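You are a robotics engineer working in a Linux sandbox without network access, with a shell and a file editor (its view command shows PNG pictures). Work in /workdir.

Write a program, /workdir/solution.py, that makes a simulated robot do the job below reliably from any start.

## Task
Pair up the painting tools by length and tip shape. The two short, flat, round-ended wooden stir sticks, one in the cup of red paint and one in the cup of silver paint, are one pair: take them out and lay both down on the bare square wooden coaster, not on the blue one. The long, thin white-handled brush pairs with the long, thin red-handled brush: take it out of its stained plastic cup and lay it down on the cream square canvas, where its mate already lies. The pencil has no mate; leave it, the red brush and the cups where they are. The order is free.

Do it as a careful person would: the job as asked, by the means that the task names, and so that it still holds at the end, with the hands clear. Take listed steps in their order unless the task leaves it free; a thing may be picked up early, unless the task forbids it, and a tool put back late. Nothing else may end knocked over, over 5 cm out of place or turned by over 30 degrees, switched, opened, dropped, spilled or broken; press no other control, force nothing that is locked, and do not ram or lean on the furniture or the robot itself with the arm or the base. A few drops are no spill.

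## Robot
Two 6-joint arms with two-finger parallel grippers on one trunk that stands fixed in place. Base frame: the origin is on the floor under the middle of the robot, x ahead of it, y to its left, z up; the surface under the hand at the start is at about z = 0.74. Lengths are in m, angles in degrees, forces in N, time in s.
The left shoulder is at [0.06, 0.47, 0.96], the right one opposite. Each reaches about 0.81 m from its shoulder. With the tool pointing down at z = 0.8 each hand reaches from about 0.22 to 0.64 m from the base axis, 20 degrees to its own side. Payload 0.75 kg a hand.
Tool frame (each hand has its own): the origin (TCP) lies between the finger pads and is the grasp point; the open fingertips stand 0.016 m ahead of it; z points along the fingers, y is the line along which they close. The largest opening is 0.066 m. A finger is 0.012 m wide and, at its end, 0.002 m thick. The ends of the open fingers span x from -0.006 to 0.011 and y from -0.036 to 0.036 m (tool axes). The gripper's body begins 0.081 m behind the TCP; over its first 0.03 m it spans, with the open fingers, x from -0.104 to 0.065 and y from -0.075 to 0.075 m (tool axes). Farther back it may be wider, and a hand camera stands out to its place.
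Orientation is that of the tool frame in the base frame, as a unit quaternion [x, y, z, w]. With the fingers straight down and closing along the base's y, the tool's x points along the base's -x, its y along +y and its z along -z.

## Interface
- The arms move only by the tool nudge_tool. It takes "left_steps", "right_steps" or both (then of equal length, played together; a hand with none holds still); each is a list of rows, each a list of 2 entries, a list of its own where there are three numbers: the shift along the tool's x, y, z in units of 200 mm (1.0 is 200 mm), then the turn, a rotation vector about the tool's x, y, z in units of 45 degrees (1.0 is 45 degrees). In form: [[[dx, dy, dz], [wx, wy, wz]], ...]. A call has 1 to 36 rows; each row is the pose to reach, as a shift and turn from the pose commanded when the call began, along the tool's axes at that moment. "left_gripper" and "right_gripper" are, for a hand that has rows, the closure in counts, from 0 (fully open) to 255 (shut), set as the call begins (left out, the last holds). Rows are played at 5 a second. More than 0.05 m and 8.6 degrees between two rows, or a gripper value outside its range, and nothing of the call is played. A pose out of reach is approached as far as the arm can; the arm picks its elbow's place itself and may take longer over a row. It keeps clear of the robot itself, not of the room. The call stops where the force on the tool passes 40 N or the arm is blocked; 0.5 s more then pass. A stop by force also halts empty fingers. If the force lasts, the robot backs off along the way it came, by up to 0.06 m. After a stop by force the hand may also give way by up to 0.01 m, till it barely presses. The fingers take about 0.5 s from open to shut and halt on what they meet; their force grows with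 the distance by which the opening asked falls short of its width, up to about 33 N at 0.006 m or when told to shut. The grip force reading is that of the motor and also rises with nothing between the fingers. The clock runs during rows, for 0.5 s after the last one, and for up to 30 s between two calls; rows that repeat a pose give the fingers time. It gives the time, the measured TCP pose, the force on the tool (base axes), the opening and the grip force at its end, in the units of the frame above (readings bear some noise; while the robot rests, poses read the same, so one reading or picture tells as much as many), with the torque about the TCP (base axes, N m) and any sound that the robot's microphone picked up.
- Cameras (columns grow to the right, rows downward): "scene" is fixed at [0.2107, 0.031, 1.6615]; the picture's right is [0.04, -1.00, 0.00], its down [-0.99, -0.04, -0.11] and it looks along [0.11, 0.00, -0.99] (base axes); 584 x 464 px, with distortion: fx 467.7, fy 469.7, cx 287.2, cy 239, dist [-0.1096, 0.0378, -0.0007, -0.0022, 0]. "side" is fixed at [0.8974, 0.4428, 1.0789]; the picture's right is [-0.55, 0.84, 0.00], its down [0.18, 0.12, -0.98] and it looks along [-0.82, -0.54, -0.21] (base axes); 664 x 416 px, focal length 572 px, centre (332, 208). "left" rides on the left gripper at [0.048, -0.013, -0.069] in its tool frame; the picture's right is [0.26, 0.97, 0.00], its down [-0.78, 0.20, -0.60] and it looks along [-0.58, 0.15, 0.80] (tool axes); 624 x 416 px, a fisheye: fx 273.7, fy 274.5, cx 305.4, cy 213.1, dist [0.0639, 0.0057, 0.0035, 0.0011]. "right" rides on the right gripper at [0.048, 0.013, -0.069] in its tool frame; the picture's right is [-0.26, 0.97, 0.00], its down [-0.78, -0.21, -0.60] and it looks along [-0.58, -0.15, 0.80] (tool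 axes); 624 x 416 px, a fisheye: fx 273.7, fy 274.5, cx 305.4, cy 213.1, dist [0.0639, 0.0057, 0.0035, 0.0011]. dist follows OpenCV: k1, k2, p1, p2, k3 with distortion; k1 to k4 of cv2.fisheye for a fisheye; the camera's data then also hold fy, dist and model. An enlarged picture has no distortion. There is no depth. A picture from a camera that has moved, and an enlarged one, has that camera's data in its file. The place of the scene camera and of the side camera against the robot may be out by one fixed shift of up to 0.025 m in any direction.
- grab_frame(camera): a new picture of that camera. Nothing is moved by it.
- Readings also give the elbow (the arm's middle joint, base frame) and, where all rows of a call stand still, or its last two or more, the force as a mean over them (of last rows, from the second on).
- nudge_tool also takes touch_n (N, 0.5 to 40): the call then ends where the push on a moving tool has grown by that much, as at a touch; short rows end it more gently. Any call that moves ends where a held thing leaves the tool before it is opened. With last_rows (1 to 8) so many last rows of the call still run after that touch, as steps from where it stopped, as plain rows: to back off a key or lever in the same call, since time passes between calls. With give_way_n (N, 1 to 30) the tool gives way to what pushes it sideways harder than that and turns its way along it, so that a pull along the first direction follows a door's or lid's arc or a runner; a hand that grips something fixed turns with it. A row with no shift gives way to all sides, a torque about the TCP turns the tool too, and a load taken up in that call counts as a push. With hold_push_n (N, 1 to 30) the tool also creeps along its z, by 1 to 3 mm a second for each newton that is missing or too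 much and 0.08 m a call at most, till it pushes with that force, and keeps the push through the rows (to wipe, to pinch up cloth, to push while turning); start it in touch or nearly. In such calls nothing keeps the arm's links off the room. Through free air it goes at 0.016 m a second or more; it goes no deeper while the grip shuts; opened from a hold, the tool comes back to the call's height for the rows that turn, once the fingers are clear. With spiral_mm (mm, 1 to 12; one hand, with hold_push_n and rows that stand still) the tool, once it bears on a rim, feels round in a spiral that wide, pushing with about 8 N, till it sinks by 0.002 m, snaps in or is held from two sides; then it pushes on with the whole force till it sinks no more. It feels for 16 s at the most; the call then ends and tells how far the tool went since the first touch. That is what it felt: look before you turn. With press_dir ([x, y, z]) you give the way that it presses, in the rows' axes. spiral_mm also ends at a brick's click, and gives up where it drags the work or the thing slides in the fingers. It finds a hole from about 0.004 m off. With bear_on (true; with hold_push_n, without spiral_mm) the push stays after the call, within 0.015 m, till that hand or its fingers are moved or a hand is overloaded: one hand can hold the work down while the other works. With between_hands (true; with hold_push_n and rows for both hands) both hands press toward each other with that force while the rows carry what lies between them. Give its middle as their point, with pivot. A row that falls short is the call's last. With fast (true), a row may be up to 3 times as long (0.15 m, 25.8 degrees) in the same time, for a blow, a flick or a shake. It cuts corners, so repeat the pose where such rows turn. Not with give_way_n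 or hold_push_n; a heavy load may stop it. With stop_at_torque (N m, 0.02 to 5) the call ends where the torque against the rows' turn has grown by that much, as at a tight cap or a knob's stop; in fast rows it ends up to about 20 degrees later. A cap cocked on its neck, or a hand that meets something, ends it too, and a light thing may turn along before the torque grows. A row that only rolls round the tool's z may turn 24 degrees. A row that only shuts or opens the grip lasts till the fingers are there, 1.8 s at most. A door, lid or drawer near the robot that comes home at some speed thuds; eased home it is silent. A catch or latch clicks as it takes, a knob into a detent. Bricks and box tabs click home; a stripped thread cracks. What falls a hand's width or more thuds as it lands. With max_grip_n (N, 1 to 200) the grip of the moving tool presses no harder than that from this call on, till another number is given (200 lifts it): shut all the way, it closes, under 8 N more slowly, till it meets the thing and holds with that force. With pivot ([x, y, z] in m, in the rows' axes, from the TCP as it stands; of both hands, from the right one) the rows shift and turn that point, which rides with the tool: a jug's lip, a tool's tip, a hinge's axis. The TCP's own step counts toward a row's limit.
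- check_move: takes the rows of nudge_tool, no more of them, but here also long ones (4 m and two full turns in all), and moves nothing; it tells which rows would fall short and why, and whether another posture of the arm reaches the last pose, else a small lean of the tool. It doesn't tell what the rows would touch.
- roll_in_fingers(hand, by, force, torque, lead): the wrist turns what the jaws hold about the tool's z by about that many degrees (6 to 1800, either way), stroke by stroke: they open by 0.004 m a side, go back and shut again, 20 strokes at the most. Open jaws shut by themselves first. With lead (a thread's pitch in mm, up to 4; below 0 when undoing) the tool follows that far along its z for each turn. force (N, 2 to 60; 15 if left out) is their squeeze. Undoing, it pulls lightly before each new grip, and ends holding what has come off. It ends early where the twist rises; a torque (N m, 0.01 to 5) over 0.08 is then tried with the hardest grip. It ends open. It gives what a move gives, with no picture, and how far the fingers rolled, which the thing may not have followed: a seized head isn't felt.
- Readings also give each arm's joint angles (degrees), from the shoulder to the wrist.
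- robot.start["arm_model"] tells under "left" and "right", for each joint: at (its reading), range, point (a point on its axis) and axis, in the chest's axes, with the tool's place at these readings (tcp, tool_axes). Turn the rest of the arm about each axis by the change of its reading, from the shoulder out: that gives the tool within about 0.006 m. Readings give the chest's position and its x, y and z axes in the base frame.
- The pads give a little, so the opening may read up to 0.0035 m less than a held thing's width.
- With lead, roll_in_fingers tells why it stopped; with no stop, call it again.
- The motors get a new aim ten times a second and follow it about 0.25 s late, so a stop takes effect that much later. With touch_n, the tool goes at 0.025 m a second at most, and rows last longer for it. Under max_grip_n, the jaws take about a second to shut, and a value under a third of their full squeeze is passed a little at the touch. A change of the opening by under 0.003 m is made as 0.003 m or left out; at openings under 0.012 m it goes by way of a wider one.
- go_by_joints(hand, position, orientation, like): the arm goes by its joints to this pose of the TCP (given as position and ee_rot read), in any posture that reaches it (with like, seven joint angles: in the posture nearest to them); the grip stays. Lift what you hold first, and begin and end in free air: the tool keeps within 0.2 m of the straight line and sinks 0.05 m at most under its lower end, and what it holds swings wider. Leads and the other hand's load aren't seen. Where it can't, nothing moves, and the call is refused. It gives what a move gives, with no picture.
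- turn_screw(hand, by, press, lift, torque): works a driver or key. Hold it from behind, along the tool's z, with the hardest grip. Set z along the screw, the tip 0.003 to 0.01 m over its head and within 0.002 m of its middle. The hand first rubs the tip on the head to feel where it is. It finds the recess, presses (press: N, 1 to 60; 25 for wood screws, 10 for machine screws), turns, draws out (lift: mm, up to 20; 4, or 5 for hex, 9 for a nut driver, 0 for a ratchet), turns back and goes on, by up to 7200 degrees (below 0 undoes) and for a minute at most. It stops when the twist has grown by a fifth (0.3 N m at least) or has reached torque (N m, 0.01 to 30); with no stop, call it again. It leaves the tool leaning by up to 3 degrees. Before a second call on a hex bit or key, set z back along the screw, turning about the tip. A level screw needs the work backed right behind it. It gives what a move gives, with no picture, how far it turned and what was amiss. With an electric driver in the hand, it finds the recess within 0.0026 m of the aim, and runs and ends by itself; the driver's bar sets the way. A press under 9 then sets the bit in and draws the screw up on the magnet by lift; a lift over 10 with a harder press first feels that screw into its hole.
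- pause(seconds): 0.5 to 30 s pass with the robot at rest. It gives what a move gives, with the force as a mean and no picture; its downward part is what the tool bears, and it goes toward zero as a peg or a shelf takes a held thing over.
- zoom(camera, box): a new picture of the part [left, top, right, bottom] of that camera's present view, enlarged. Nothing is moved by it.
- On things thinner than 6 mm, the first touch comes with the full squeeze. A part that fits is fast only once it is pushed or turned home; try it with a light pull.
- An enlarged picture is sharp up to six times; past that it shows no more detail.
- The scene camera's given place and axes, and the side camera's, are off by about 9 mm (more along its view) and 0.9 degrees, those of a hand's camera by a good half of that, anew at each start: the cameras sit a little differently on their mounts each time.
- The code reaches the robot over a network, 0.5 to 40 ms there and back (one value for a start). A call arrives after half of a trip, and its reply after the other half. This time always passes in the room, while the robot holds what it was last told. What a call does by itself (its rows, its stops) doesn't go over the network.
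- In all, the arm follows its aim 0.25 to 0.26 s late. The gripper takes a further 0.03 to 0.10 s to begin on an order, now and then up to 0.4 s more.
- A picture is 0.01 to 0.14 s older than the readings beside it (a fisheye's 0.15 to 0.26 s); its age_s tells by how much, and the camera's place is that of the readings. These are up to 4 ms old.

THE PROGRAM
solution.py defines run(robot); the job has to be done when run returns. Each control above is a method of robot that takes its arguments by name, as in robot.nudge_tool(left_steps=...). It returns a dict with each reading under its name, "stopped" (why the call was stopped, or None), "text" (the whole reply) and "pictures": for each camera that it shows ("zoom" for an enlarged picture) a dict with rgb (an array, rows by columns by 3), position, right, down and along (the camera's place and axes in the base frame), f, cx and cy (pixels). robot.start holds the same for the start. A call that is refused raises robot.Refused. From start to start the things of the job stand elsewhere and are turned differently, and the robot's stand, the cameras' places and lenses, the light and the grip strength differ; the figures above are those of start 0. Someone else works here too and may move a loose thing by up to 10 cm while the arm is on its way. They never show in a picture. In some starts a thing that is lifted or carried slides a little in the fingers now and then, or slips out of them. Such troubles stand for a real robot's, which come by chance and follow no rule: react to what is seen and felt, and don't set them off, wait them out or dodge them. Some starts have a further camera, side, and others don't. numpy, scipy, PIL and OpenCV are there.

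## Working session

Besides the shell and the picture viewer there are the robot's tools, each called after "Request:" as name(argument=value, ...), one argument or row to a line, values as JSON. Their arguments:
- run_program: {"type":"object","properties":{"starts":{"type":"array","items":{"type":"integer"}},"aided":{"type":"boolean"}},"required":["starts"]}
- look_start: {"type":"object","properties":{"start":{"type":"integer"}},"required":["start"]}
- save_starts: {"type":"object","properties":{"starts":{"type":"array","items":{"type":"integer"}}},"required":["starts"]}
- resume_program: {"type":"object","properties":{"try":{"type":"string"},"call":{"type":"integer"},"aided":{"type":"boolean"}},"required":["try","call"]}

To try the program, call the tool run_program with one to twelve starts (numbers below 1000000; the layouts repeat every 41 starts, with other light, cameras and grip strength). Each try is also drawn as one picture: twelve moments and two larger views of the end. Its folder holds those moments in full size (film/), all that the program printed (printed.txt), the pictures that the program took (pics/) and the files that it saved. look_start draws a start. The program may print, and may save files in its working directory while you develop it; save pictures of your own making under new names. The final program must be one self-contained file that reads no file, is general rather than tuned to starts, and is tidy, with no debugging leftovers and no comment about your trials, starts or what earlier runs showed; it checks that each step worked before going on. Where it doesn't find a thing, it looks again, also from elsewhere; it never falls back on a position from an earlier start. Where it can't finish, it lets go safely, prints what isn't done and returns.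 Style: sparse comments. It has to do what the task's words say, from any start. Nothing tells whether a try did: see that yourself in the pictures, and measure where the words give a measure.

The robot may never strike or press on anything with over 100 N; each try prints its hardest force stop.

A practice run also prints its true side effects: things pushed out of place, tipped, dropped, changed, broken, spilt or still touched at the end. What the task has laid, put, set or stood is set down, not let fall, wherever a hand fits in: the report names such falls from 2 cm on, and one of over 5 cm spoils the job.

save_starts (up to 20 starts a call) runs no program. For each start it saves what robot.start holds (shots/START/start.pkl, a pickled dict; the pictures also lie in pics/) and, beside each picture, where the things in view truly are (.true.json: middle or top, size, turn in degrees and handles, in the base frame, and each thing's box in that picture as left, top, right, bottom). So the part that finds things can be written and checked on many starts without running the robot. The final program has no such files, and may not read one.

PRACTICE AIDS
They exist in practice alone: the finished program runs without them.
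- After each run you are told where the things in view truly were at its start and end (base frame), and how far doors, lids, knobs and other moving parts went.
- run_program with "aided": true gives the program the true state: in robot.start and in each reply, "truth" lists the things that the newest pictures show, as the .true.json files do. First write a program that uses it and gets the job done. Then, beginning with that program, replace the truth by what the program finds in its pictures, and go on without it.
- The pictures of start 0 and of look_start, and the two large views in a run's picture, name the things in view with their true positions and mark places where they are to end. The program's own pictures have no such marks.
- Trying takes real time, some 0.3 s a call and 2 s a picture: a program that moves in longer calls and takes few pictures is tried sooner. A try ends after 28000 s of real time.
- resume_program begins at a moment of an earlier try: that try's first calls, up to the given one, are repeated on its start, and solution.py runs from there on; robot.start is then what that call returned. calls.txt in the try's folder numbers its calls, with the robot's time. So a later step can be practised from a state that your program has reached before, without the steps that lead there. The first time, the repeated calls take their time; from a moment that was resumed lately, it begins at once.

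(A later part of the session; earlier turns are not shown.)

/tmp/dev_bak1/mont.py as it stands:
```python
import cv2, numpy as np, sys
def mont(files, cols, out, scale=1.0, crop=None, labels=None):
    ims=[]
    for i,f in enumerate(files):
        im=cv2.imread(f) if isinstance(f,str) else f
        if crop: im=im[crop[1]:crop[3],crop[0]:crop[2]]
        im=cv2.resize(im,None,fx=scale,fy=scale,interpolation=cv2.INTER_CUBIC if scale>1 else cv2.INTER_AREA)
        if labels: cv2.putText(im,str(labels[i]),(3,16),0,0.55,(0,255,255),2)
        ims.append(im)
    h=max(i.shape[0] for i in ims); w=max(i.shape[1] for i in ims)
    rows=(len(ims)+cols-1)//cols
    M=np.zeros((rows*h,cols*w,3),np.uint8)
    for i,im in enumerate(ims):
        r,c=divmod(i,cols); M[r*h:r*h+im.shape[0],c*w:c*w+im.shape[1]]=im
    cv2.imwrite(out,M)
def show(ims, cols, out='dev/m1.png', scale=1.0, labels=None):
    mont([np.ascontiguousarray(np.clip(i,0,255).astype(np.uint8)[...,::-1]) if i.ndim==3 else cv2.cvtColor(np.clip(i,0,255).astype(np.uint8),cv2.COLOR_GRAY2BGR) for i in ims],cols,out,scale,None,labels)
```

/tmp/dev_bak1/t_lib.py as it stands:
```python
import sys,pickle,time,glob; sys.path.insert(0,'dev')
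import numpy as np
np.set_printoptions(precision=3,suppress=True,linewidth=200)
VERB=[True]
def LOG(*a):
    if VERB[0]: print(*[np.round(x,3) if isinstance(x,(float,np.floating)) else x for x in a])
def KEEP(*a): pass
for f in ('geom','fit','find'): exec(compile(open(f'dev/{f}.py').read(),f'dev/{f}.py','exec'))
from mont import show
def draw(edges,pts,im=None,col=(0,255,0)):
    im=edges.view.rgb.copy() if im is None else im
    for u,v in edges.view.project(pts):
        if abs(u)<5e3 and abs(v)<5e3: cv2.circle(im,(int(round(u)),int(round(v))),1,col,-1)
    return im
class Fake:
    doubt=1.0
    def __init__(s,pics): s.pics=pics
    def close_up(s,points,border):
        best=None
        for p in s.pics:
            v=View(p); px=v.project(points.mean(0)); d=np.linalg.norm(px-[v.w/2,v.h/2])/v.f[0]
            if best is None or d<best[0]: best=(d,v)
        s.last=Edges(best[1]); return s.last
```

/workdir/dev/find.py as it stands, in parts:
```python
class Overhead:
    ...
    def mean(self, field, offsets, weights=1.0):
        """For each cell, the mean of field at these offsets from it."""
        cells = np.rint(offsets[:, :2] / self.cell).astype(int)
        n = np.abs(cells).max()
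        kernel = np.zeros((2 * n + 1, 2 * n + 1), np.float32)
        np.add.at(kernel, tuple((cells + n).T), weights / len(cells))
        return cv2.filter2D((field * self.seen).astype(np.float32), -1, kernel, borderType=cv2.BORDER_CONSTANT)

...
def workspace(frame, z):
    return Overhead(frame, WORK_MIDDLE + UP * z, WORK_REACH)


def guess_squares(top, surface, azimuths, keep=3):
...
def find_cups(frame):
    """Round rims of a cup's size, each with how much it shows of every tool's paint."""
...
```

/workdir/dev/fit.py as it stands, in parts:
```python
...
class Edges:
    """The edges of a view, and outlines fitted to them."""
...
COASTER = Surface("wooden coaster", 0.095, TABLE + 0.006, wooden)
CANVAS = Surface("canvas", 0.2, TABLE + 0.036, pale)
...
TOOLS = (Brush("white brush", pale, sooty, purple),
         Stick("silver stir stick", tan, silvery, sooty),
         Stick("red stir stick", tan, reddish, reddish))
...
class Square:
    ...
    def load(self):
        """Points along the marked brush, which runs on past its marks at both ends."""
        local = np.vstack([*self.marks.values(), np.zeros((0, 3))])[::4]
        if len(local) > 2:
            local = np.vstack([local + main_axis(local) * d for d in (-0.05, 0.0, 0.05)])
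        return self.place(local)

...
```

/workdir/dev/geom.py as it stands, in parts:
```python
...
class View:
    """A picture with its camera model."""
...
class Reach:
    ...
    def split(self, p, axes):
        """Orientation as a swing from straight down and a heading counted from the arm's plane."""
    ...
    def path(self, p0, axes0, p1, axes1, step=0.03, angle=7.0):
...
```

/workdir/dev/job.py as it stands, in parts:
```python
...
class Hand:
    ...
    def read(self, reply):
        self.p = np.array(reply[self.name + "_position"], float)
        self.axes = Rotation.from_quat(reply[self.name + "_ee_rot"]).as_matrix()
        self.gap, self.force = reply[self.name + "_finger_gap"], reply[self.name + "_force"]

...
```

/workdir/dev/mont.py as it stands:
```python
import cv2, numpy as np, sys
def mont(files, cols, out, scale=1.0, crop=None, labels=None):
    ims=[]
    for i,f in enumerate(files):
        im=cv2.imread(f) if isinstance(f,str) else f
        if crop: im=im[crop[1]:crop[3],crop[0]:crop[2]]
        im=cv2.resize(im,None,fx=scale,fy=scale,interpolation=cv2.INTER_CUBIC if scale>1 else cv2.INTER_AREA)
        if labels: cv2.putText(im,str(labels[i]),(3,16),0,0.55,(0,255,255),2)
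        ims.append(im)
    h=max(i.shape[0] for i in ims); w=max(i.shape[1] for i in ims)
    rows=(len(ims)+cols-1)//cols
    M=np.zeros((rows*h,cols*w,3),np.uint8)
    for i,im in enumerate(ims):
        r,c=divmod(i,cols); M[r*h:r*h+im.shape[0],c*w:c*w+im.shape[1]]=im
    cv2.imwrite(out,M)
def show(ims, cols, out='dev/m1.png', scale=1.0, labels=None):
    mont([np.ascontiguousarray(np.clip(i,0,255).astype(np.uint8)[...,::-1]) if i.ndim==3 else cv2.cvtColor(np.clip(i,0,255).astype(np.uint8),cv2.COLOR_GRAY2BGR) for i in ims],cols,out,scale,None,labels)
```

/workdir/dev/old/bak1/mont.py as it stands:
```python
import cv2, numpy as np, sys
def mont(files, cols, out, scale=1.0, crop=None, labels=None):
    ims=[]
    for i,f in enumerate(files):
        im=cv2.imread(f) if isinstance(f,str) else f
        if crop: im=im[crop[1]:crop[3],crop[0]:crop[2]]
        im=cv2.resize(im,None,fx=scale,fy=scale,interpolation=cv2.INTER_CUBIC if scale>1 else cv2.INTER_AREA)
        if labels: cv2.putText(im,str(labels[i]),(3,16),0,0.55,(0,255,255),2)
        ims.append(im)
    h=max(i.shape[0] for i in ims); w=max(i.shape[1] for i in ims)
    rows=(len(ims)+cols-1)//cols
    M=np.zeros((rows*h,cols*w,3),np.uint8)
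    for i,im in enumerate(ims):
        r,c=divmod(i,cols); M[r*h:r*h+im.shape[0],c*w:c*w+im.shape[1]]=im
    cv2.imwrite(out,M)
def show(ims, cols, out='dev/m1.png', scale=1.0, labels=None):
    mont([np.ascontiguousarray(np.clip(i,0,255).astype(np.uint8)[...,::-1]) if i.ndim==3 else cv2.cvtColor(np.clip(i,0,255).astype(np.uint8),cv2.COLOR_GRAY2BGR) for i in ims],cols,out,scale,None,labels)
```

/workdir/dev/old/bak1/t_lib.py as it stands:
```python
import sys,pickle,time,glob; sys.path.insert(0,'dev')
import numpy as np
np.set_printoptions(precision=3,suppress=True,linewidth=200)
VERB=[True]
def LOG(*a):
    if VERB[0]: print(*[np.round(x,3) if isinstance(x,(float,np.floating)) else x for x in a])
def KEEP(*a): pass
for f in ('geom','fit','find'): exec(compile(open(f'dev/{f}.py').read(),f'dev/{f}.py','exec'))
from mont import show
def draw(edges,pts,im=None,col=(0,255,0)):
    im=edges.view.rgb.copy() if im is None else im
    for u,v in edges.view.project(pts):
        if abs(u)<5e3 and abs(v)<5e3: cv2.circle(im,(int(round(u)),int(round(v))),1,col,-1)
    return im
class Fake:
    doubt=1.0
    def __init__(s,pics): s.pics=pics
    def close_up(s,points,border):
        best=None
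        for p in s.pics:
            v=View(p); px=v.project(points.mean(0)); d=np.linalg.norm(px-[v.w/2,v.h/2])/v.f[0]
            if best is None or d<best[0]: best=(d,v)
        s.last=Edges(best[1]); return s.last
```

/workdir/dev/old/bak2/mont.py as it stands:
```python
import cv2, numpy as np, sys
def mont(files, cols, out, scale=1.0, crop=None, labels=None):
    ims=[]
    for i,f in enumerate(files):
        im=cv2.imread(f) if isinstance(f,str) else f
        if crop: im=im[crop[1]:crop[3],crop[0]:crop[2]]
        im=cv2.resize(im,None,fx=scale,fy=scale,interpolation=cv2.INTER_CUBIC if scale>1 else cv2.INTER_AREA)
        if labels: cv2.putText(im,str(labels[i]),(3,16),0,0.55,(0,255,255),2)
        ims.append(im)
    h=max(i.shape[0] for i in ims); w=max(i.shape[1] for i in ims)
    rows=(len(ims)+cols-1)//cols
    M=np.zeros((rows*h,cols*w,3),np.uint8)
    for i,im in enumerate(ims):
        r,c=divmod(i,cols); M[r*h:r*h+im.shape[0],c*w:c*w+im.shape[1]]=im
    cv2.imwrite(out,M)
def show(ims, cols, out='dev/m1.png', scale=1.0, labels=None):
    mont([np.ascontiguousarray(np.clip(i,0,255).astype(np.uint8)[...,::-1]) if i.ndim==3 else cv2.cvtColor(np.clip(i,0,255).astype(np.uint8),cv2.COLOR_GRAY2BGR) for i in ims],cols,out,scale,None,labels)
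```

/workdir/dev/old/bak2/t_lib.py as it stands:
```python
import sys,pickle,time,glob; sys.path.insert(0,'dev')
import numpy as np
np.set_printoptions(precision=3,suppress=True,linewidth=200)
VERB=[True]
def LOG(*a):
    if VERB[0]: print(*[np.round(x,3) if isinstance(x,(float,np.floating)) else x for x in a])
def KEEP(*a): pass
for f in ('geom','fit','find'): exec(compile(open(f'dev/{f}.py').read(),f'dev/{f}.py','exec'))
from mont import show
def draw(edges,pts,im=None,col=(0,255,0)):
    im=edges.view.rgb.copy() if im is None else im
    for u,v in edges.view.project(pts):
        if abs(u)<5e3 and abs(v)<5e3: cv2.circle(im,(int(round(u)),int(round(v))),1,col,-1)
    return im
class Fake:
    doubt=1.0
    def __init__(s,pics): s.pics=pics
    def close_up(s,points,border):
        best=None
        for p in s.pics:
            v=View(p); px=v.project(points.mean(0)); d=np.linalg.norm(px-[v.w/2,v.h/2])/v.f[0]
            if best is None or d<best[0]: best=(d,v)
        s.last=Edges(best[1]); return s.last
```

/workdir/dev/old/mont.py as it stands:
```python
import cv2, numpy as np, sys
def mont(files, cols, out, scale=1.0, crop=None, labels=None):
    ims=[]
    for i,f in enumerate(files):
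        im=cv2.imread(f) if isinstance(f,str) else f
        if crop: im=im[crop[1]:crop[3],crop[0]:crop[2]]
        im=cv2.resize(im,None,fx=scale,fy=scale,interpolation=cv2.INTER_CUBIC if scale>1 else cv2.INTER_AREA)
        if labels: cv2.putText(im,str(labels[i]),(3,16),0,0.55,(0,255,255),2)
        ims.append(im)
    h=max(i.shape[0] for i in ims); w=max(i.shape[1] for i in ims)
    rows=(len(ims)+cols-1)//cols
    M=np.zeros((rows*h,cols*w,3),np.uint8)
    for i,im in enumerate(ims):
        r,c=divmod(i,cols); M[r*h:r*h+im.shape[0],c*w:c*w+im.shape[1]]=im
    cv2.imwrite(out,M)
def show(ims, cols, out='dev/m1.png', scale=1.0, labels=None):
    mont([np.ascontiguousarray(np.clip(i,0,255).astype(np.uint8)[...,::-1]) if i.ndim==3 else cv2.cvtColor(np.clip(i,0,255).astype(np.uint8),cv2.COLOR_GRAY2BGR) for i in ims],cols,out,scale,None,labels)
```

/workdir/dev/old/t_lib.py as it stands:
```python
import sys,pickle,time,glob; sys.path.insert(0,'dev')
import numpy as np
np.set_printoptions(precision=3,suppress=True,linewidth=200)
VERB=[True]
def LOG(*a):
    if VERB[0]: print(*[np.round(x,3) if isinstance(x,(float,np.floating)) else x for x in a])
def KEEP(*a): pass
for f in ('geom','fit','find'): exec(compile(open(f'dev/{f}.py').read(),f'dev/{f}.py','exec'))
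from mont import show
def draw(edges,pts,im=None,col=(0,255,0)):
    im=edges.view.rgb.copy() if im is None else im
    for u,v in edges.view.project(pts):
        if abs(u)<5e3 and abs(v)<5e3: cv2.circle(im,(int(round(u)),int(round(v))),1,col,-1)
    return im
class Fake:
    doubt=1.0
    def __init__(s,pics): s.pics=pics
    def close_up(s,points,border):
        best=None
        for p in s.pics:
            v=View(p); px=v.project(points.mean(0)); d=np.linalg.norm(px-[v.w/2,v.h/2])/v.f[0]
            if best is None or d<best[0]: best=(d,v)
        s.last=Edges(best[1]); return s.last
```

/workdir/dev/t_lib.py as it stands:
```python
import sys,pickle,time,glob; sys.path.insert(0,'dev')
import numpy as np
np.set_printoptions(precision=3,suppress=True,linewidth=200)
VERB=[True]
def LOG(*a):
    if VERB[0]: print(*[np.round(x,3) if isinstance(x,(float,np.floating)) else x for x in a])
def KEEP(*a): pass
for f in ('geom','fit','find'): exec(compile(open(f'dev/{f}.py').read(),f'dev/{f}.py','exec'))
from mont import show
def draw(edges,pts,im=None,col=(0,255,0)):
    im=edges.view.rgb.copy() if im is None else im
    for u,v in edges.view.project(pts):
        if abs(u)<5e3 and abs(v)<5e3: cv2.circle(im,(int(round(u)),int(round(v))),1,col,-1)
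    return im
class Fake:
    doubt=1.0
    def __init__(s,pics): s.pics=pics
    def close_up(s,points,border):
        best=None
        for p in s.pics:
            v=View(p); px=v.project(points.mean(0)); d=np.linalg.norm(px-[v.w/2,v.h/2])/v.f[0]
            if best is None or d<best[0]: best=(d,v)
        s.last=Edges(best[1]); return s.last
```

```bash
cd /workdir && cat > dev/st_stats.py <<'E'
import glob,re,json,numpy as np
nums=lambda l:[float(x) for x in re.findall(r'-?\d+\.?\d*(?:e-?\d+)?',l)]
N={'white':'art brush','silver':'silver stir stick','red':'red stir stick'}
rows=[]
for d in sorted(glob.glob('runs/0[012]*')):
    try: L=open(d+'/log.txt').read().split('\n')
    except: continue
    if int(d[5:8])<9: continue
    s=int(d.split('start')[-1])%41
    T=json.load(open(f'shots/{s}/pics/000_scene.true.json')); T=T['things'] if isinstance(T,dict) else T
    T={t['name']:t for t in T}
    cam=''
    for i,l in enumerate(L):
        if l.startswith('PLAN'): break
        if 'zoom' in l and l.startswith('  pic'): cam=re.search(r"'camera': '(\w+)'",l).group(1)
        if l.startswith('  candidate') and ' True ' in l:
            tool=l.split()[1]; n=nums(l); r=nums(L[i-1])
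            if N[tool] not in T: continue
            ok=np.hypot(n[0]-T[N[tool]]['centre'][0],n[1]-T[N[tool]]['centre'][1])<0.06
            rows.append((tool,ok,cam,d[5:],r[-3],r[-2],r[-1],n[-1]))
for tool in N:
    for ok in (True,False):
        R=[r for r in rows if r[0]==tool and r[1]==ok]
        R.sort(key=lambda r:r[-1]*(1 if ok else -1))
        print(tool,ok,len(R))
        for r in R[:8]: print('   ',r[2:])
E
python3 dev/st_stats.py
```

```text
white True 120
    ('left', '024_start61', 0.8383, 0.2518, 0.0375, 0.1375)
    ('left', '024_start60', 0.7658, 0.1991, 0.1153, 0.2153)
    ('scene', '024_start60', 0.6189, 0.7912, 1.0, 0.5389)
    ('scene', '024_start60', 0.6213, 0.783, 1.0, 0.5413)
    ('scene', '024_start57', 0.7672, 0.8365, 1.0, 0.6872)
    ('scene', '017_start54', 0.9132, 0.772, 1.0, 0.8332)
    ('scene', '024_start64', 0.9139, 0.7676, 0.8571, 0.8339)
    ('scene', '017_start54', 0.914, 0.7613, 1.0, 0.834)
white False 15
    ('right', '024_start61', 0.4186, 0.3207, 0.3218, 0.3386)
    ('left', '024_start60', 0.3996, 0.3771, 0.3901, 0.3196)
    ('scene', '020_start26', 0.3751, 0.9675, 0.5833, 0.2951)
    ('right', '024_start60', 0.4633, 0.3101, 0.1502, 0.2502)
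    ('scene', '017_start13', 0.328, 0.7845, 0.5715, 0.248)
    ('scene', '015_start13', 0.3276, 0.7841, 0.5692, 0.2476)
    ('scene', '020_start13', 0.326, 0.7842, 0.569, 0.246)
    ('scene', '019_start13', 0.3259, 0.7843, 0.5681, 0.2459)
silver True 158
    ('scene', '015_start13', 0.3335, 0.9562, 0.0, 0.1)
    ('scene', '015_start13', 0.3058, 0.9436, 0.0, 0.1)
    ('scene', '015_start13', 0.3335, 0.9554, 0.0, 0.1)
    ('scene', '015_start13', 0.3035, 0.9577, 0.0, 0.1)
    ('scene', '015_start13', 0.3068, 0.9373, 0.0, 0.1)
    ('scene', '015_start13', 0.3479, 0.9482, 0.0, 0.1)
    ('scene', '015_start13', 0.3088, 0.9578, 0.0, 0.1)
    ('scene', '015_start13', 0.3574, 0.9556, 0.0, 0.1)
silver False 80
    ('scene', '016_start13', 0.5717, 0.9711, 0.6409, 0.4917)
    ('scene', '016_start13', 0.5677, 0.9585, 0.5473, 0.4877)
    ('right', '016_start13', 0.733, 0.3684, 0.3797, 0.4797)
    ('scene', '016_start13', 0.5559, 0.9588, 0.5608, 0.4759)
    ('scene', '016_start13', 0.6554, 0.3467, 1.0, 0.4748)
    ('scene', '016_start13', 0.5801, 0.3448, 1.0, 0.4716)
    ('scene', '016_start13', 0.5779, 0.3394, 1.0, 0.463)
    ('scene', '016_start13', 0.5566, 0.3314, 1.0, 0.4502)
red True 137
    ('scene', '016_start13', 0.168, 0.8975, 0.0232, 0.088)
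    ('scene', '016_start13', 0.2116, 0.5582, 0.3973, 0.1316)
    ('scene', '016_start13', 0.2141, 0.5359, 0.5236, 0.1341)
    ('scene', '016_start13', 0.2244, 0.5301, 0.5262, 0.1444)
    ('scene', '016_start13', 0.2294, 0.8908, 0.5222, 0.1494)
    ('scene', '016_start13', 0.2307, 0.8906, 0.5383, 0.1507)
    ('scene', '016_start13', 0.2325, 0.8916, 0.5236, 0.1525)
    ('scene', '016_start13', 0.2356, 0.5351, 0.4572, 0.1556)
red False 22
    ('scene', '016_start13', 0.5503, 0.9554, 0.5132, 0.3873)
    ('scene', '016_start13', 0.4893, 0.9668, 0.6896, 0.3752)
    ('scene', '016_start13', 0.4843, 0.9428, 1.0, 0.3649)
    ('scene', '016_start13', 0.4366, 0.9628, 0.7562, 0.3533)
    ('scene', '016_start13', 0.4107, 0.9797, 0.8234, 0.3307)
    ('scene', '016_start13', 0.4059, 0.9809, 0.8368, 0.3259)
    ('scene', '016_start13', 0.3908, 0.9796, 0.7732, 0.3108)
    ('scene', '016_start13', 0.3846, 0.9776, 0.7931, 0.3046)
```

```bash
cd /workdir && cat > dev/t_first.py <<'E'
exec(open('dev/t_lib.py').read())
import json,os
from multiprocessing import Pool
VERB[0]=False
def truth(s):
    T={}
    for c in ('left','right','side','scene'):
        f=f'shots/{s}/pics/000_{c}.true.json'
        if os.path.exists(f):
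            J=json.load(open(f)); J=J['things'] if isinstance(J,dict) else J
            T.update({t['name']:t for t in J})
    return T
def one(s):
    S=pickle.load(open(f'shots/{s}/start.pkl','rb')); T=truth(s)
    fr=Edges(View(S['pictures']['scene'])); out=dict(s=s)
    out['sat']=float((fr.view.rgb.min(-1)>250).mean()); out['white']=float(np.percentile(fr.view.rgb.min(-1),90))
    out['tilt']=float(np.degrees(np.arccos(-fr.view.axes[2,2]))); out['px']=float(fr.view.f[0]/np.linalg.norm(fr.view.origin-[0.45,0,0.75]))
    for surf,n in ((COASTER,'square coaster'),(CANVAS,'stretched canvas')):
        G=guess_squares(workspace(fr,surf.top),surf,np.arange(0,90,3.0),8)
        k=[i for i,(v,g) in enumerate(G) if np.linalg.norm((g.centre-T[n]['centre'])[:2])<0.055]
        out[n]=(k[0],round(float(G[k[0]][0]),2)) if k else (9,0)
    cups=find_cups(fr)
    for tool,c in zip(TOOLS,('stained cup','silver paint cup','red paint cup')):
        R=rank_cups(cups,tool) if 'rank_cups' in globals() else sorted([(v+np.sqrt(p[tool]),pl) for v,pl,p in cups if p[tool]>0.25 or (v>0.45 and max(p.values())<0.7)],key=lambda c:-c[0])
        k=[i for i,(v,pl) in enumerate(R) if np.linalg.norm((pl-T[c]['centre'])[:2])<0.055]
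        m=[(round(float(v),2),round(float(p[tool]),2)) for v,pl,p in cups if np.linalg.norm((pl-T[c]['centre'])[:2])<0.055]
        out[c]=(k[0] if k else 9, m[0] if m else None)
    return out
if __name__=='__main__':
    cv2.setNumThreads(1)
    ss=sorted(int(d) for d in os.listdir('shots'))
    R=Pool(2).map(one,ss); pickle.dump(R,open('/tmp/first.pkl','wb'))
    for n in ('square coaster','stretched canvas','stained cup','silver paint cup','red paint cup'):
        print(n,np.bincount([r[n][0] for r in R],minlength=10),[(r['s'],r[n]) for r in R if r[n][0]>0][:25])
    print('sat',[(r['s'],round(r['sat'],2)) for r in sorted(R,key=lambda r:-r['sat'])[:14]])
    print('dark',[(r['s'],r['white']) for r in sorted(R,key=lambda r:r['white'])[:8]])
    print('tilt',[(r['s'],round(r['tilt'])) for r in sorted(R,key=lambda r:-r['tilt'])[:8]])
    print('px',[(r['s'],round(r['px'])) for r in sorted(R,key=lambda r:r['px'])[:8]])
E
time OMP_NUM_THREADS=1 python3 dev/t_first.py
```

```text
multiprocessing.pool.RemoteTraceback: 
"""
Traceback (most recent call last):
  File "/workdir/dev/t_first.py", line 25, in one
    k=[i for i,(v,pl) in enumerate(R) if np.linalg.norm((pl-T[c]['centre'])[:2])<0.055]
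                                                            ~^^^
KeyError: 'stained cup'
"""

The above exception was the direct cause of the following exception:

Traceback (most recent call last):
  File "/workdir/dev/t_first.py", line 32, in <module>
    R=Pool(2).map(one,ss); pickle.dump(R,open('/tmp/first.pkl','wb'))
KeyError: 'stained cup'

real	1m56.548s
user	3m16.731s
sys	0m3.958s
```

```bash
cd /workdir && python3 - <<'E'
s=open('dev/t_first.py').read()
s=s.replace("    return T\ndef one","    if s>40: T={**truth(s%41),**T}\n    if 'stained cup' not in T: T['stained cup']=dict(centre=np.array(T['red paint cup']['centre'])+[0.17,0.1,0])\n    return T\ndef one")
open('dev/t_first.py','w').write(s)
E
time OMP_NUM_THREADS=1 python3 dev/t_first.py
```

```text
square coaster [138   3   5   1   1   0   0   0   0   2] [(0, (2, 0.88)), (65, (1, 0.91)), (102, (1, 1.01)), (106, (1, 0.88)), (137, (9, 0)), (143, (2, 0.81)), (151, (4, 0.78)), (170, (2, 0.75)), (182, (2, 0.85)), (189, (3, 0.63)), (206, (9, 0)), (217, (2, 0.85))]
stretched canvas [134   6   3   0   0   0   1   2   0   4] [(4, (1, 0.82)), (5, (2, 0.83)), (15, (6, 0.8)), (18, (9, 0)), (85, (7, 0.78)), (89, (9, 0)), (90, (9, 0)), (94, (1, 0.85)), (106, (1, 0.91)), (131, (1, 0.83)), (139, (2, 0.85)), (147, (7, 0.69)), (213, (1, 0.8)), (218, (1, 0.83)), (219, (2, 0.81)), (226, (9, 0))]
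stained cup [133   2   0   0   0   0   0   0   0  15] [(18, (9, None)), (29, (1, (0.53, 0.1))), (70, (9, (0.44, 0.11))), (91, (9, (0.44, 0.24))), (94, (9, (0.35, 0.0))), (99, (9, (0.44, 0.19))), (127, (9, None)), (140, (9, None)), (141, (9, (0.45, 0.24))), (145, (9, (0.4, 0.0))), (170, (9, (0.45, 0.04))), (181, (9, (0.42, 0.1))), (184, (1, (0.45, 0.16))), (187, (9, None)), (188, (9, None)), (205, (9, None)), (222, (9, None))]
silver paint cup [129  10   0   0   0   0   0   0   0  11] [(5, (1, (0.47, 0.94))), (10, (9, (0.35, 0.0))), (14, (9, (0.37, 0.0))), (16, (1, (0.54, 1.0))), (93, (1, (0.54, 0.98))), (101, (9, None)), (109, (1, (0.53, 0.98))), (125, (9, None)), (140, (1, (0.56, 0.99))), (146, (9, None)), (147, (9, None)), (149, (9, None)), (151, (1, (0.53, 0.95))), (165, (1, (0.37, 0.97))), (166, (9, None)), (171, (9, (0.42, 0.0))), (175, (1, (0.46, 0.97))), (209, (1, (0.57, 0.99))), (212, (1, (0.47, 1.0))), (218, (9, None)), (221, (9, (0.36, 0.0)))]
red paint cup [143   0   0   0   0   0   0   0   0   7] [(18, (9, None)), (24, (9, None)), (86, (9, (0.35, 0.0))), (87, (9, (0.42, 0.0))), (90, (9, None)), (106, (9, (0.36, 0.04))), (214, (9, None))]
sat [(137, 0.39), (206, 0.3), (135, 0.21), (106, 0.2), (126, 0.2), (217, 0.17), (65, 0.17), (146, 0.13), (105, 0.11), (86, 0.1), (87, 0.09), (92, 0.09), (210, 0.08), (5, 0.08)]
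dark [(128, 185.0), (18, 186.0), (187, 191.0), (8, 197.0), (1, 199.0), (4, 199.0), (98, 199.0), (107, 201.0)]
tilt [(134, 26), (228, 26), (1, 26), (167, 26), (173, 26), (130, 25), (214, 25), (215, 25)]
px [(187, 381), (146, 402), (111, 408), (24, 410), (184, 410), (147, 411), (169, 414), (127, 415)]
real	2m19.723s
user	4m26.913s
sys	0m5.989s
```

```bash
cd /workdir && cat > dev/sv.py <<'E'
import sys,pickle; sys.path.insert(0,'dev')
from mont import show
cam=sys.argv[1]; ss=sys.argv[4:]
show([pickle.load(open(f'shots/{s}/start.pkl','rb'))['pictures'][cam]['rgb'] for s in ss],int(sys.argv[2]),scale=float(sys.argv[3]),labels=ss)
E
python3 dev/sv.py scene 4 0.75 137 206 106 189 94 127 140 187 188 205 222 145
```

```text
(no output)
```

View /workdir/dev/m1.png

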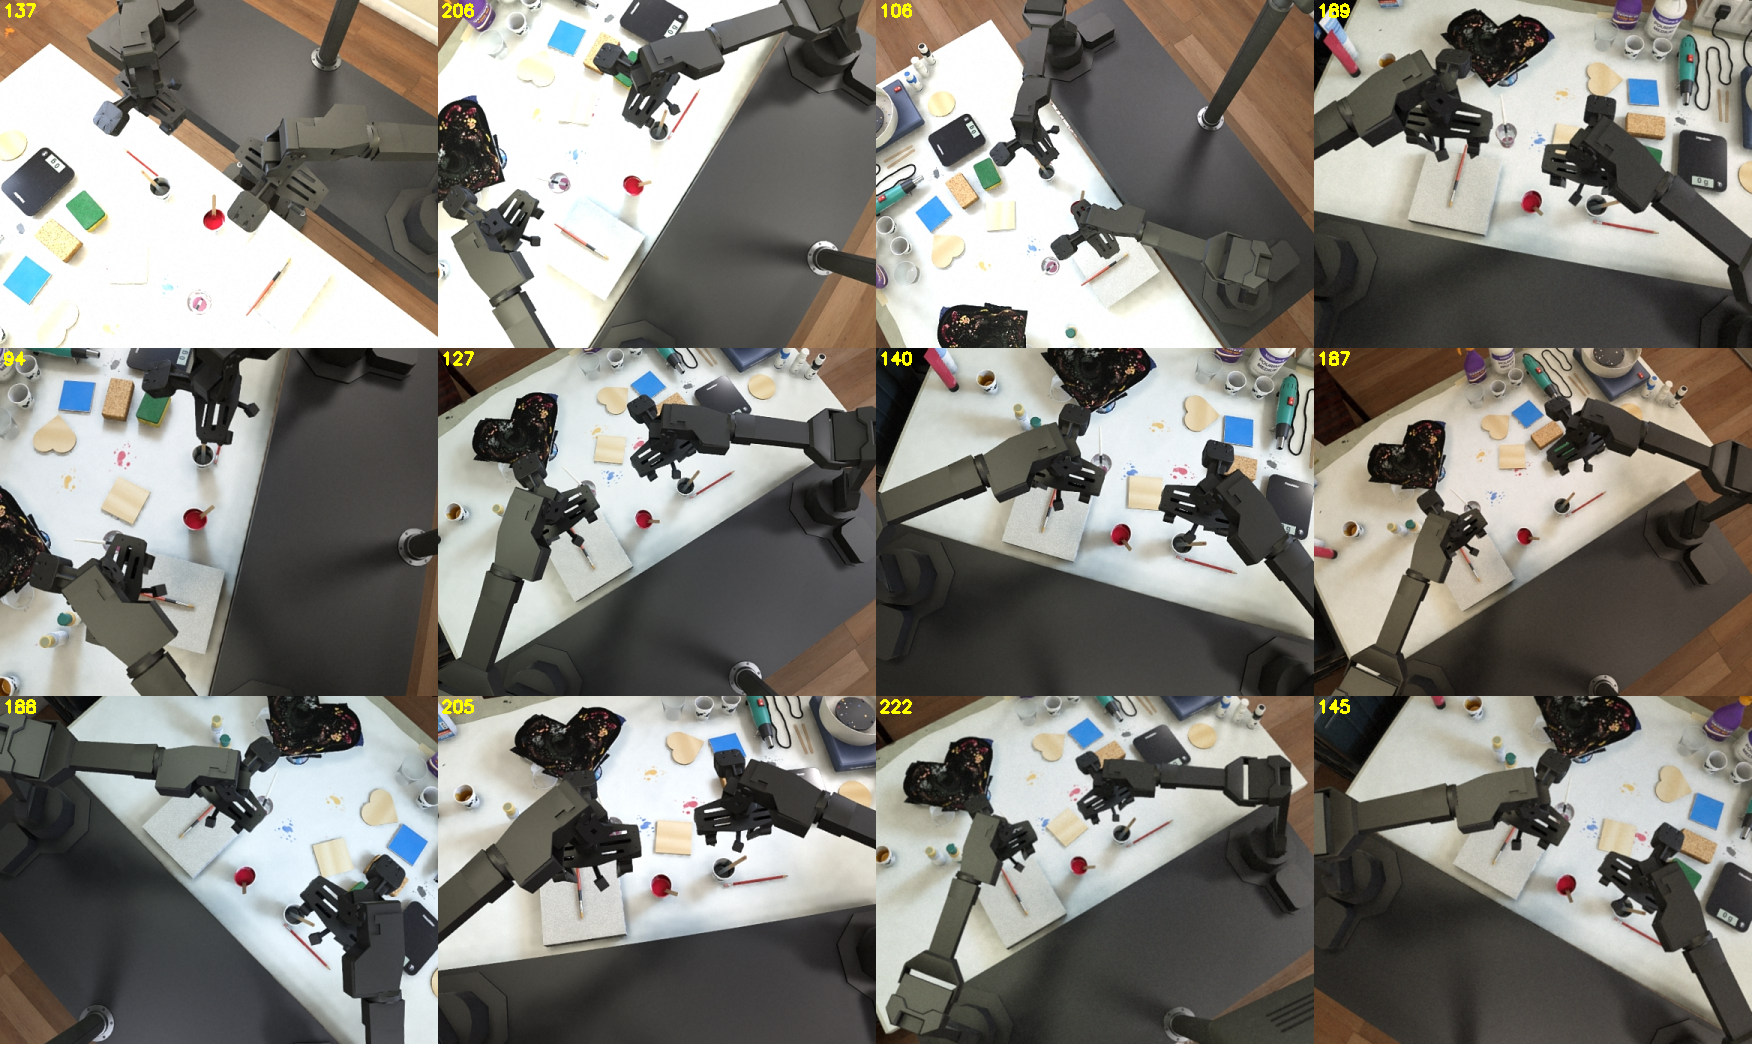

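```bash
cd /workdir && python3 - <<'E'
import pickle,os,numpy as np,cv2
R=[]
for s in sorted(int(d) for d in os.listdir('shots')):
    P=pickle.load(open(f'shots/{s}/start.pkl','rb'))['pictures']; r=[s]
    for c in ('scene','left','right'):
        im=np.asarray(P[c]['rgb']); m=im.min(-1); br=m>0.75*np.percentile(m,93)
        r+=[(m[br]>250).mean(), np.median(m[br])]
        g=im.astype(np.float32).mean(-1); n=np.abs(g-cv2.GaussianBlur(g,(0,0),2)); r+=[np.median(n[br])]
    R.append(r)
R=np.array(R)
for k,c in enumerate(('scene','left','right')):
    print(c,'sat',[(int(r[0]),round(float(r[1+3*k]),2)) for r in R[np.argsort(-R[:,1+3*k])[:12]]])
    print('  dark',[(int(r[0]),int(r[2+3*k])) for r in R[np.argsort(R[:,2+3*k])[:6]]],'noise',[(int(r[0]),round(float(r[3+3*k]),1)) for r in R[np.argsort(-R[:,3+3*k])[:6]]])
E
```

```text
scene sat [(137, 0.88), (206, 0.81), (106, 0.64), (135, 0.56), (126, 0.5), (65, 0.49), (217, 0.47), (146, 0.36), (87, 0.3), (105, 0.28), (210, 0.28), (86, 0.26)]
  dark [(128, 177), (18, 180), (187, 183), (4, 188), (129, 188), (8, 189)] noise [(102, 2.3), (124, 2.1), (189, 2.1), (108, 2.0), (222, 2.0), (144, 2.0)]
left sat [(1, 0.77), (23, 0.6), (192, 0.54), (105, 0.54), (87, 0.51), (124, 0.5), (93, 0.5), (191, 0.48), (84, 0.42), (123, 0.38), (85, 0.37), (134, 0.37)]
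  dark [(224, 162), (174, 179), (218, 183), (19, 183), (170, 185), (21, 186)] noise [(216, 2.0), (126, 2.0), (146, 1.9), (6, 1.9), (90, 1.9), (221, 1.9)]
right sat [(87, 0.75), (148, 0.75), (111, 0.69), (20, 0.67), (1, 0.65), (126, 0.64), (177, 0.64), (24, 0.63), (92, 0.62), (99, 0.6), (15, 0.57), (210, 0.56)]
  dark [(103, 164), (140, 174), (137, 176), (136, 177), (90, 179), (176, 185)] noise [(85, 1.9), (83, 1.8), (173, 1.8), (27, 1.8), (107, 1.8), (124, 1.8)]
```

Request:
run_program(
  starts=[137,206,135],
)

```text
start 137: the program ran to its end; ended at 1222 s after 1258 calls; force stops 2, the hardest at 40 N; side effects: red stick on the floor; picture: runs/031_start137/film.png
truly, at the start (base frame, m): red stir stick middle [0.346, 0.039, 0.791], turned -45.0 degrees; square coaster middle [0.571, -0.049, 0.743], turned 42.0 degrees; silver stir stick middle [0.383, -0.127, 0.791], turned 11.0 degrees; art brush middle [0.554, 0.158, 0.814], turned 110.0 degrees; stretched canvas middle [0.36, 0.25, 0.758], turned -90.0 degrees; silver paint cup middle [0.38, -0.11, 0.768], turned -90.0 degrees; pencil middle [0.35, -0.2, 0.744], turned -90.0 degrees; craft brush middle [0.397, 0.25, 0.78], turned -90.0 degrees; red paint cup middle [0.36, 0.05, 0.768], turned -30.0 degrees; sponge middle [0.545, -0.225, 0.756]; stained cup middle [0.53, 0.15, 0.771], turned -90.0 degrees; gold paint flip lid middle [0.582, 0.346, 0.836], turned to -0.0 degrees (shut 0.0, open 150.0); gold paint cap middle [0.582, 0.346, 0.824], turned -1.0 degrees; sanding block middle [0.645, -0.225, 0.755], turned -86.0 degrees; gold paint bottle middle [0.582, 0.346, 0.784], turned -1.0 degrees; pearl paint flip lid middle [0.607, 0.402, 0.836], turned to -0.0 degrees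 (shut 0.0, open 150.0)
truly, at the end (base frame, m): red stir stick middle [0.163, -0.574, 0.005], turned -126.0 degrees; square coaster middle [0.571, -0.049, 0.743], turned 42.0 degrees; silver stir stick middle [0.652, -0.219, 0.771], turned -34.0 degrees; art brush middle [0.38, 0.198, 0.78], turned -82.0 degrees; stretched canvas middle [0.364, 0.255, 0.758], turned -91.0 degrees; black paint flip lid middle [0.505, -0.735, 0.836], turned to -0.0 degrees (shut 0.0, open 150.0); black paint cap middle [0.505, -0.735, 0.824], turned -115.0 degrees; white paint flip lid middle [0.551, -0.7, 0.836], turned to -0.0 degrees (shut 0.0, open 150.0); white paint cap middle [0.551, -0.7, 0.824], turned -101.0 degrees; black paint bottle middle [0.505, -0.735, 0.784], turned -115.0 degrees; kitchen scale tare button middle [0.508, -0.44, 0.759], slid to -0.0 (shut 0.0, open 0.002); blue paint flip lid middle [0.597, -0.665, 0.836], turned to -0.0 degrees (shut 0.0, open 150.0); blue paint cap middle [0.597, -0.665, 0.824], turned -87.0 degrees; white paint bottle middle [0.551, -0.7, 0.784], turned -101.0 degrees; round blank middle [0.555, -0.555, 0.743], turned -90.0 degrees; blue paint bottle middle [0.597, -0.665, 0.784], turned -87.0 degrees
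truly, parts that move: gold paint flip lid turns from 0 (shut) to 150 (open) degrees: -0 at the start, -0 to -0 on the way, -0 at the end; pearl paint flip lid turns from 0 (shut) to 150 (open) degrees: -0 at the start, -0 to -0 on the way, -0 at the end; kitchen scale tare button slides from 0 (shut) to 2 (open) mm: -0 at the start, -0 to -0 on the way, -0 at the end; white paint flip lid turns from 0 (shut) to 150 (open) degrees: -0 at the start, -0 to -0 on the way, -0 at the end; blue paint flip lid turns from 0 (shut) to 150 (open) degrees: -0 at the start, -0 to -0 on the way, -0 at the end; black paint flip lid turns from 0 (shut) to 150 (open) degrees: -0 at the start, -0 to -0 on the way, -0 at the end; heat tool switch turns from 9 (shut) to -9 (open) degrees: 9 at the start, 9 to 9 on the way, 9 at the end
silver stir stick: it is not where it was seen
red stir stick: it is not where it was seen
silver stir stick: stopped in row 5 (left hand): the force on the tool passed its limit at 40 N (the readings are from after the stop); the commanded pose is now the measured one
silver stir stick: stopped in row 3 (left hand): the force on the tool passed its limit at 40 N (the readings are from after the stop); the commanded pose is now the measured one
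silver stir stick: it is not where it was seen
silver stir stick: it is not where it was seen
silver stir stick: it is not where it was seen
silver stir stick: it is not where it was seen
silver stir stick: it is not where it was seen
Not done: the silver stir stick is not seen lying on the wooden coaster.
Not done: the red stir stick is not seen lying on the wooden coaster.

start 206: the program ran to its end; ended at 522 s after 472 calls; force stops 0; side effects: none; picture: runs/031_start206/film.png
truly, at the start (base frame, m): red stir stick middle [0.296, 0.089, 0.791], turned -45.0 degrees; square coaster middle [0.572, -0.005, 0.743], turned -65.0 degrees; silver stir stick middle [0.333, -0.077, 0.791], turned 11.0 degrees; art brush middle [0.504, 0.208, 0.814], turned 110.0 degrees; stretched canvas middle [0.31, 0.3, 0.758], turned -90.0 degrees; gold paint flip lid middle [0.532, 0.396, 0.836], turned to -0.0 degrees (shut 0.0, open 150.0); gold paint cap middle [0.532, 0.396, 0.824], turned -1.0 degrees; silver paint cup middle [0.33, -0.06, 0.768], turned -90.0 degrees; craft brush middle [0.348, 0.3, 0.78], turned -90.0 degrees; stained cup middle [0.48, 0.2, 0.771], turned -90.0 degrees; pearl paint flip lid middle [0.557, 0.452, 0.836], turned to -0.0 degrees (shut 0.0, open 150.0); pearl paint cap middle [0.557, 0.452, 0.824], turned -5.0 degrees; gold paint bottle middle [0.532, 0.396, 0.784], turned -1.0 degrees; pencil middle [0.3, -0.15, 0.744], turned -90.0 degrees; red paint cup middle [0.31, 0.1, 0.768], turned -30.0 degrees; pearl paint bottle middle [0.557, 0.452, 0.784], turned -5.0 degrees
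truly, at the end (base frame, m): red stir stick middle [0.56, 0.013, 0.747], turned 127.0 degrees; square coaster middle [0.566, -0.006, 0.743], turned -66.0 degrees; silver stir stick middle [0.577, -0.014, 0.747], turned -50.0 degrees; art brush middle [0.319, 0.262, 0.78], turned -80.0 degrees; stretched canvas middle [0.31, 0.3, 0.758], turned -90.0 degrees; black paint flip lid middle [0.455, -0.685, 0.836], turned to -0.0 degrees (shut 0.0, open 150.0); black paint cap middle [0.455, -0.685, 0.824], turned -115.0 degrees; white paint flip lid middle [0.501, -0.65, 0.836], turned to -0.0 degrees (shut 0.0, open 150.0); white paint cap middle [0.501, -0.65, 0.824], turned -101.0 degrees; black paint bottle middle [0.455, -0.685, 0.784], turned -115.0 degrees; blue paint flip lid middle [0.547, -0.615, 0.836], turned to -0.0 degrees (shut 0.0, open 150.0); blue paint cap middle [0.547, -0.615, 0.824], turned -87.0 degrees; white paint bottle middle [0.501, -0.65, 0.784], turned -101.0 degrees; pearl paint flip lid middle [0.557, 0.452, 0.836], turned to -0.0 degrees (shut 0.0, open 150.0); gold paint flip lid middle [0.532, 0.396, 0.836], turned to -0.0 degrees (shut 0.0, open 150.0); blue paint bottle middle [0.547, -0.615, 0.784], turned -87.0 degrees
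truly, parts that move: gold paint flip lid turns from 0 (shut) to 150 (open) degrees: -0 at the start, -0 to -0 on the way, -0 at the end; pearl paint flip lid turns from 0 (shut) to 150 (open) degrees: -0 at the start, -0 to -0 on the way, -0 at the end; black paint flip lid turns from 0 (shut) to 150 (open) degrees: -0 at the start, -0 to -0 on the way, -0 at the end; white paint flip lid turns from 0 (shut) to 150 (open) degrees: -0 at the start, -0 to -0 on the way, -0 at the end; blue paint flip lid turns from 0 (shut) to 150 (open) degrees: -0 at the start, -0 to -0 on the way, -0 at the end; kitchen scale tare button slides from 0 (shut) to 2 (open) mm: -0 at the start, -0 to -0 on the way, -0 at the end; heat tool switch turns from 9 (shut) to -9 (open) degrees: 9 at the start, 9 to 9 on the way, 9 at the end
red stir stick: the fingers missed it
red stir stick: it is not where it was seen

start 135: the program ran to its end; ended at 164 s after 133 calls; force stops 0; side effects: none; picture: runs/031_start135/film.png
truly, at the start (base frame, m): red stir stick middle [0.296, 0.039, 0.791], turned -45.0 degrees; square coaster middle [0.499, 0.035, 0.743], turned 167.0 degrees; silver stir stick middle [0.333, -0.127, 0.791], turned 11.0 degrees; art brush middle [0.504, 0.158, 0.814], turned 110.0 degrees; stretched canvas middle [0.31, 0.25, 0.758], turned -90.0 degrees; craft brush middle [0.348, 0.25, 0.78], turned -90.0 degrees; silver paint cup middle [0.33, -0.11, 0.768], turned -90.0 degrees; gold paint flip lid middle [0.532, 0.346, 0.836], turned to -0.0 degrees (shut 0.0, open 150.0); gold paint cap middle [0.532, 0.346, 0.824], turned -1.0 degrees; pencil middle [0.3, -0.2, 0.744], turned -90.0 degrees; stained cup middle [0.48, 0.15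, 0.771], turned -90.0 degrees; red paint cup middle [0.31, 0.05, 0.768], turned -30.0 degrees; pearl paint flip lid middle [0.557, 0.402, 0.836], turned to -0.0 degrees (shut 0.0, open 150.0); gold paint bottle middle [0.532, 0.346, 0.784], turned -1.0 degrees; sponge middle [0.495, -0.225, 0.756]; pearl paint cap middle [0.557, 0.402, 0.824], turned -5.0 degrees
truly, at the end (base frame, m): red stir stick middle [0.49, 0.051, 0.747], turned -78.0 degrees; square coaster middle [0.497, 0.037, 0.743], turned 167.0 degrees; silver stir stick middle [0.502, 0.018, 0.747], turned -65.0 degrees; art brush middle [0.36, 0.208, 0.78], turned -78.0 degrees; stretched canvas middle [0.31, 0.25, 0.758], turned -90.0 degrees; black paint flip lid middle [0.455, -0.735, 0.836], turned to -0.0 degrees (shut 0.0, open 150.0); black paint cap middle [0.455, -0.735, 0.824], turned -115.0 degrees; white paint flip lid middle [0.501, -0.7, 0.836], turned to -0.0 degrees (shut 0.0, open 150.0); white paint cap middle [0.501, -0.7, 0.824], turned -101.0 degrees; blue paint flip lid middle [0.547, -0.665, 0.836], turned to -0.0 degrees (shut 0.0, open 150.0); black paint bottle middle [0.455, -0.735, 0.784], turned -115.0 degrees; blue paint cap middle [0.547, -0.665, 0.824], turned -87.0 degrees; kitchen scale tare button middle [0.458, -0.44, 0.759], slid to -0.0 (shut 0.0, open 0.002); white paint bottle middle [0.501, -0.7, 0.784], turned -101.0 degrees; round blank middle [0.505, -0.555, 0.743], turned -90.0 degrees; pearl paint flip lid middle [0.557, 0.402, 0.836], turned to -0.0 degrees (shut 0.0, open 150.0)
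truly, parts that move: gold paint flip lid turns from 0 (shut) to 150 (open) degrees: -0 at the start, -0 to -0 on the way, -0 at the end; pearl paint flip lid turns from 0 (shut) to 150 (open) degrees: -0 at the start, -0 to -0 on the way, -0 at the end; black paint flip lid turns from 0 (shut) to 150 (open) degrees: -0 at the start, -0 to -0 on the way, -0 at the end; white paint flip lid turns from 0 (shut) to 150 (open) degrees: -0 at the start, -0 to -0 on the way, -0 at the end; kitchen scale tare button slides from 0 (shut) to 2 (open) mm: -0 at the start, -0 to -0 on the way, -0 at the end; blue paint flip lid turns from 0 (shut) to 150 (open) degrees: -0 at the start, -0 to -0 on the way, -0 at the end
```

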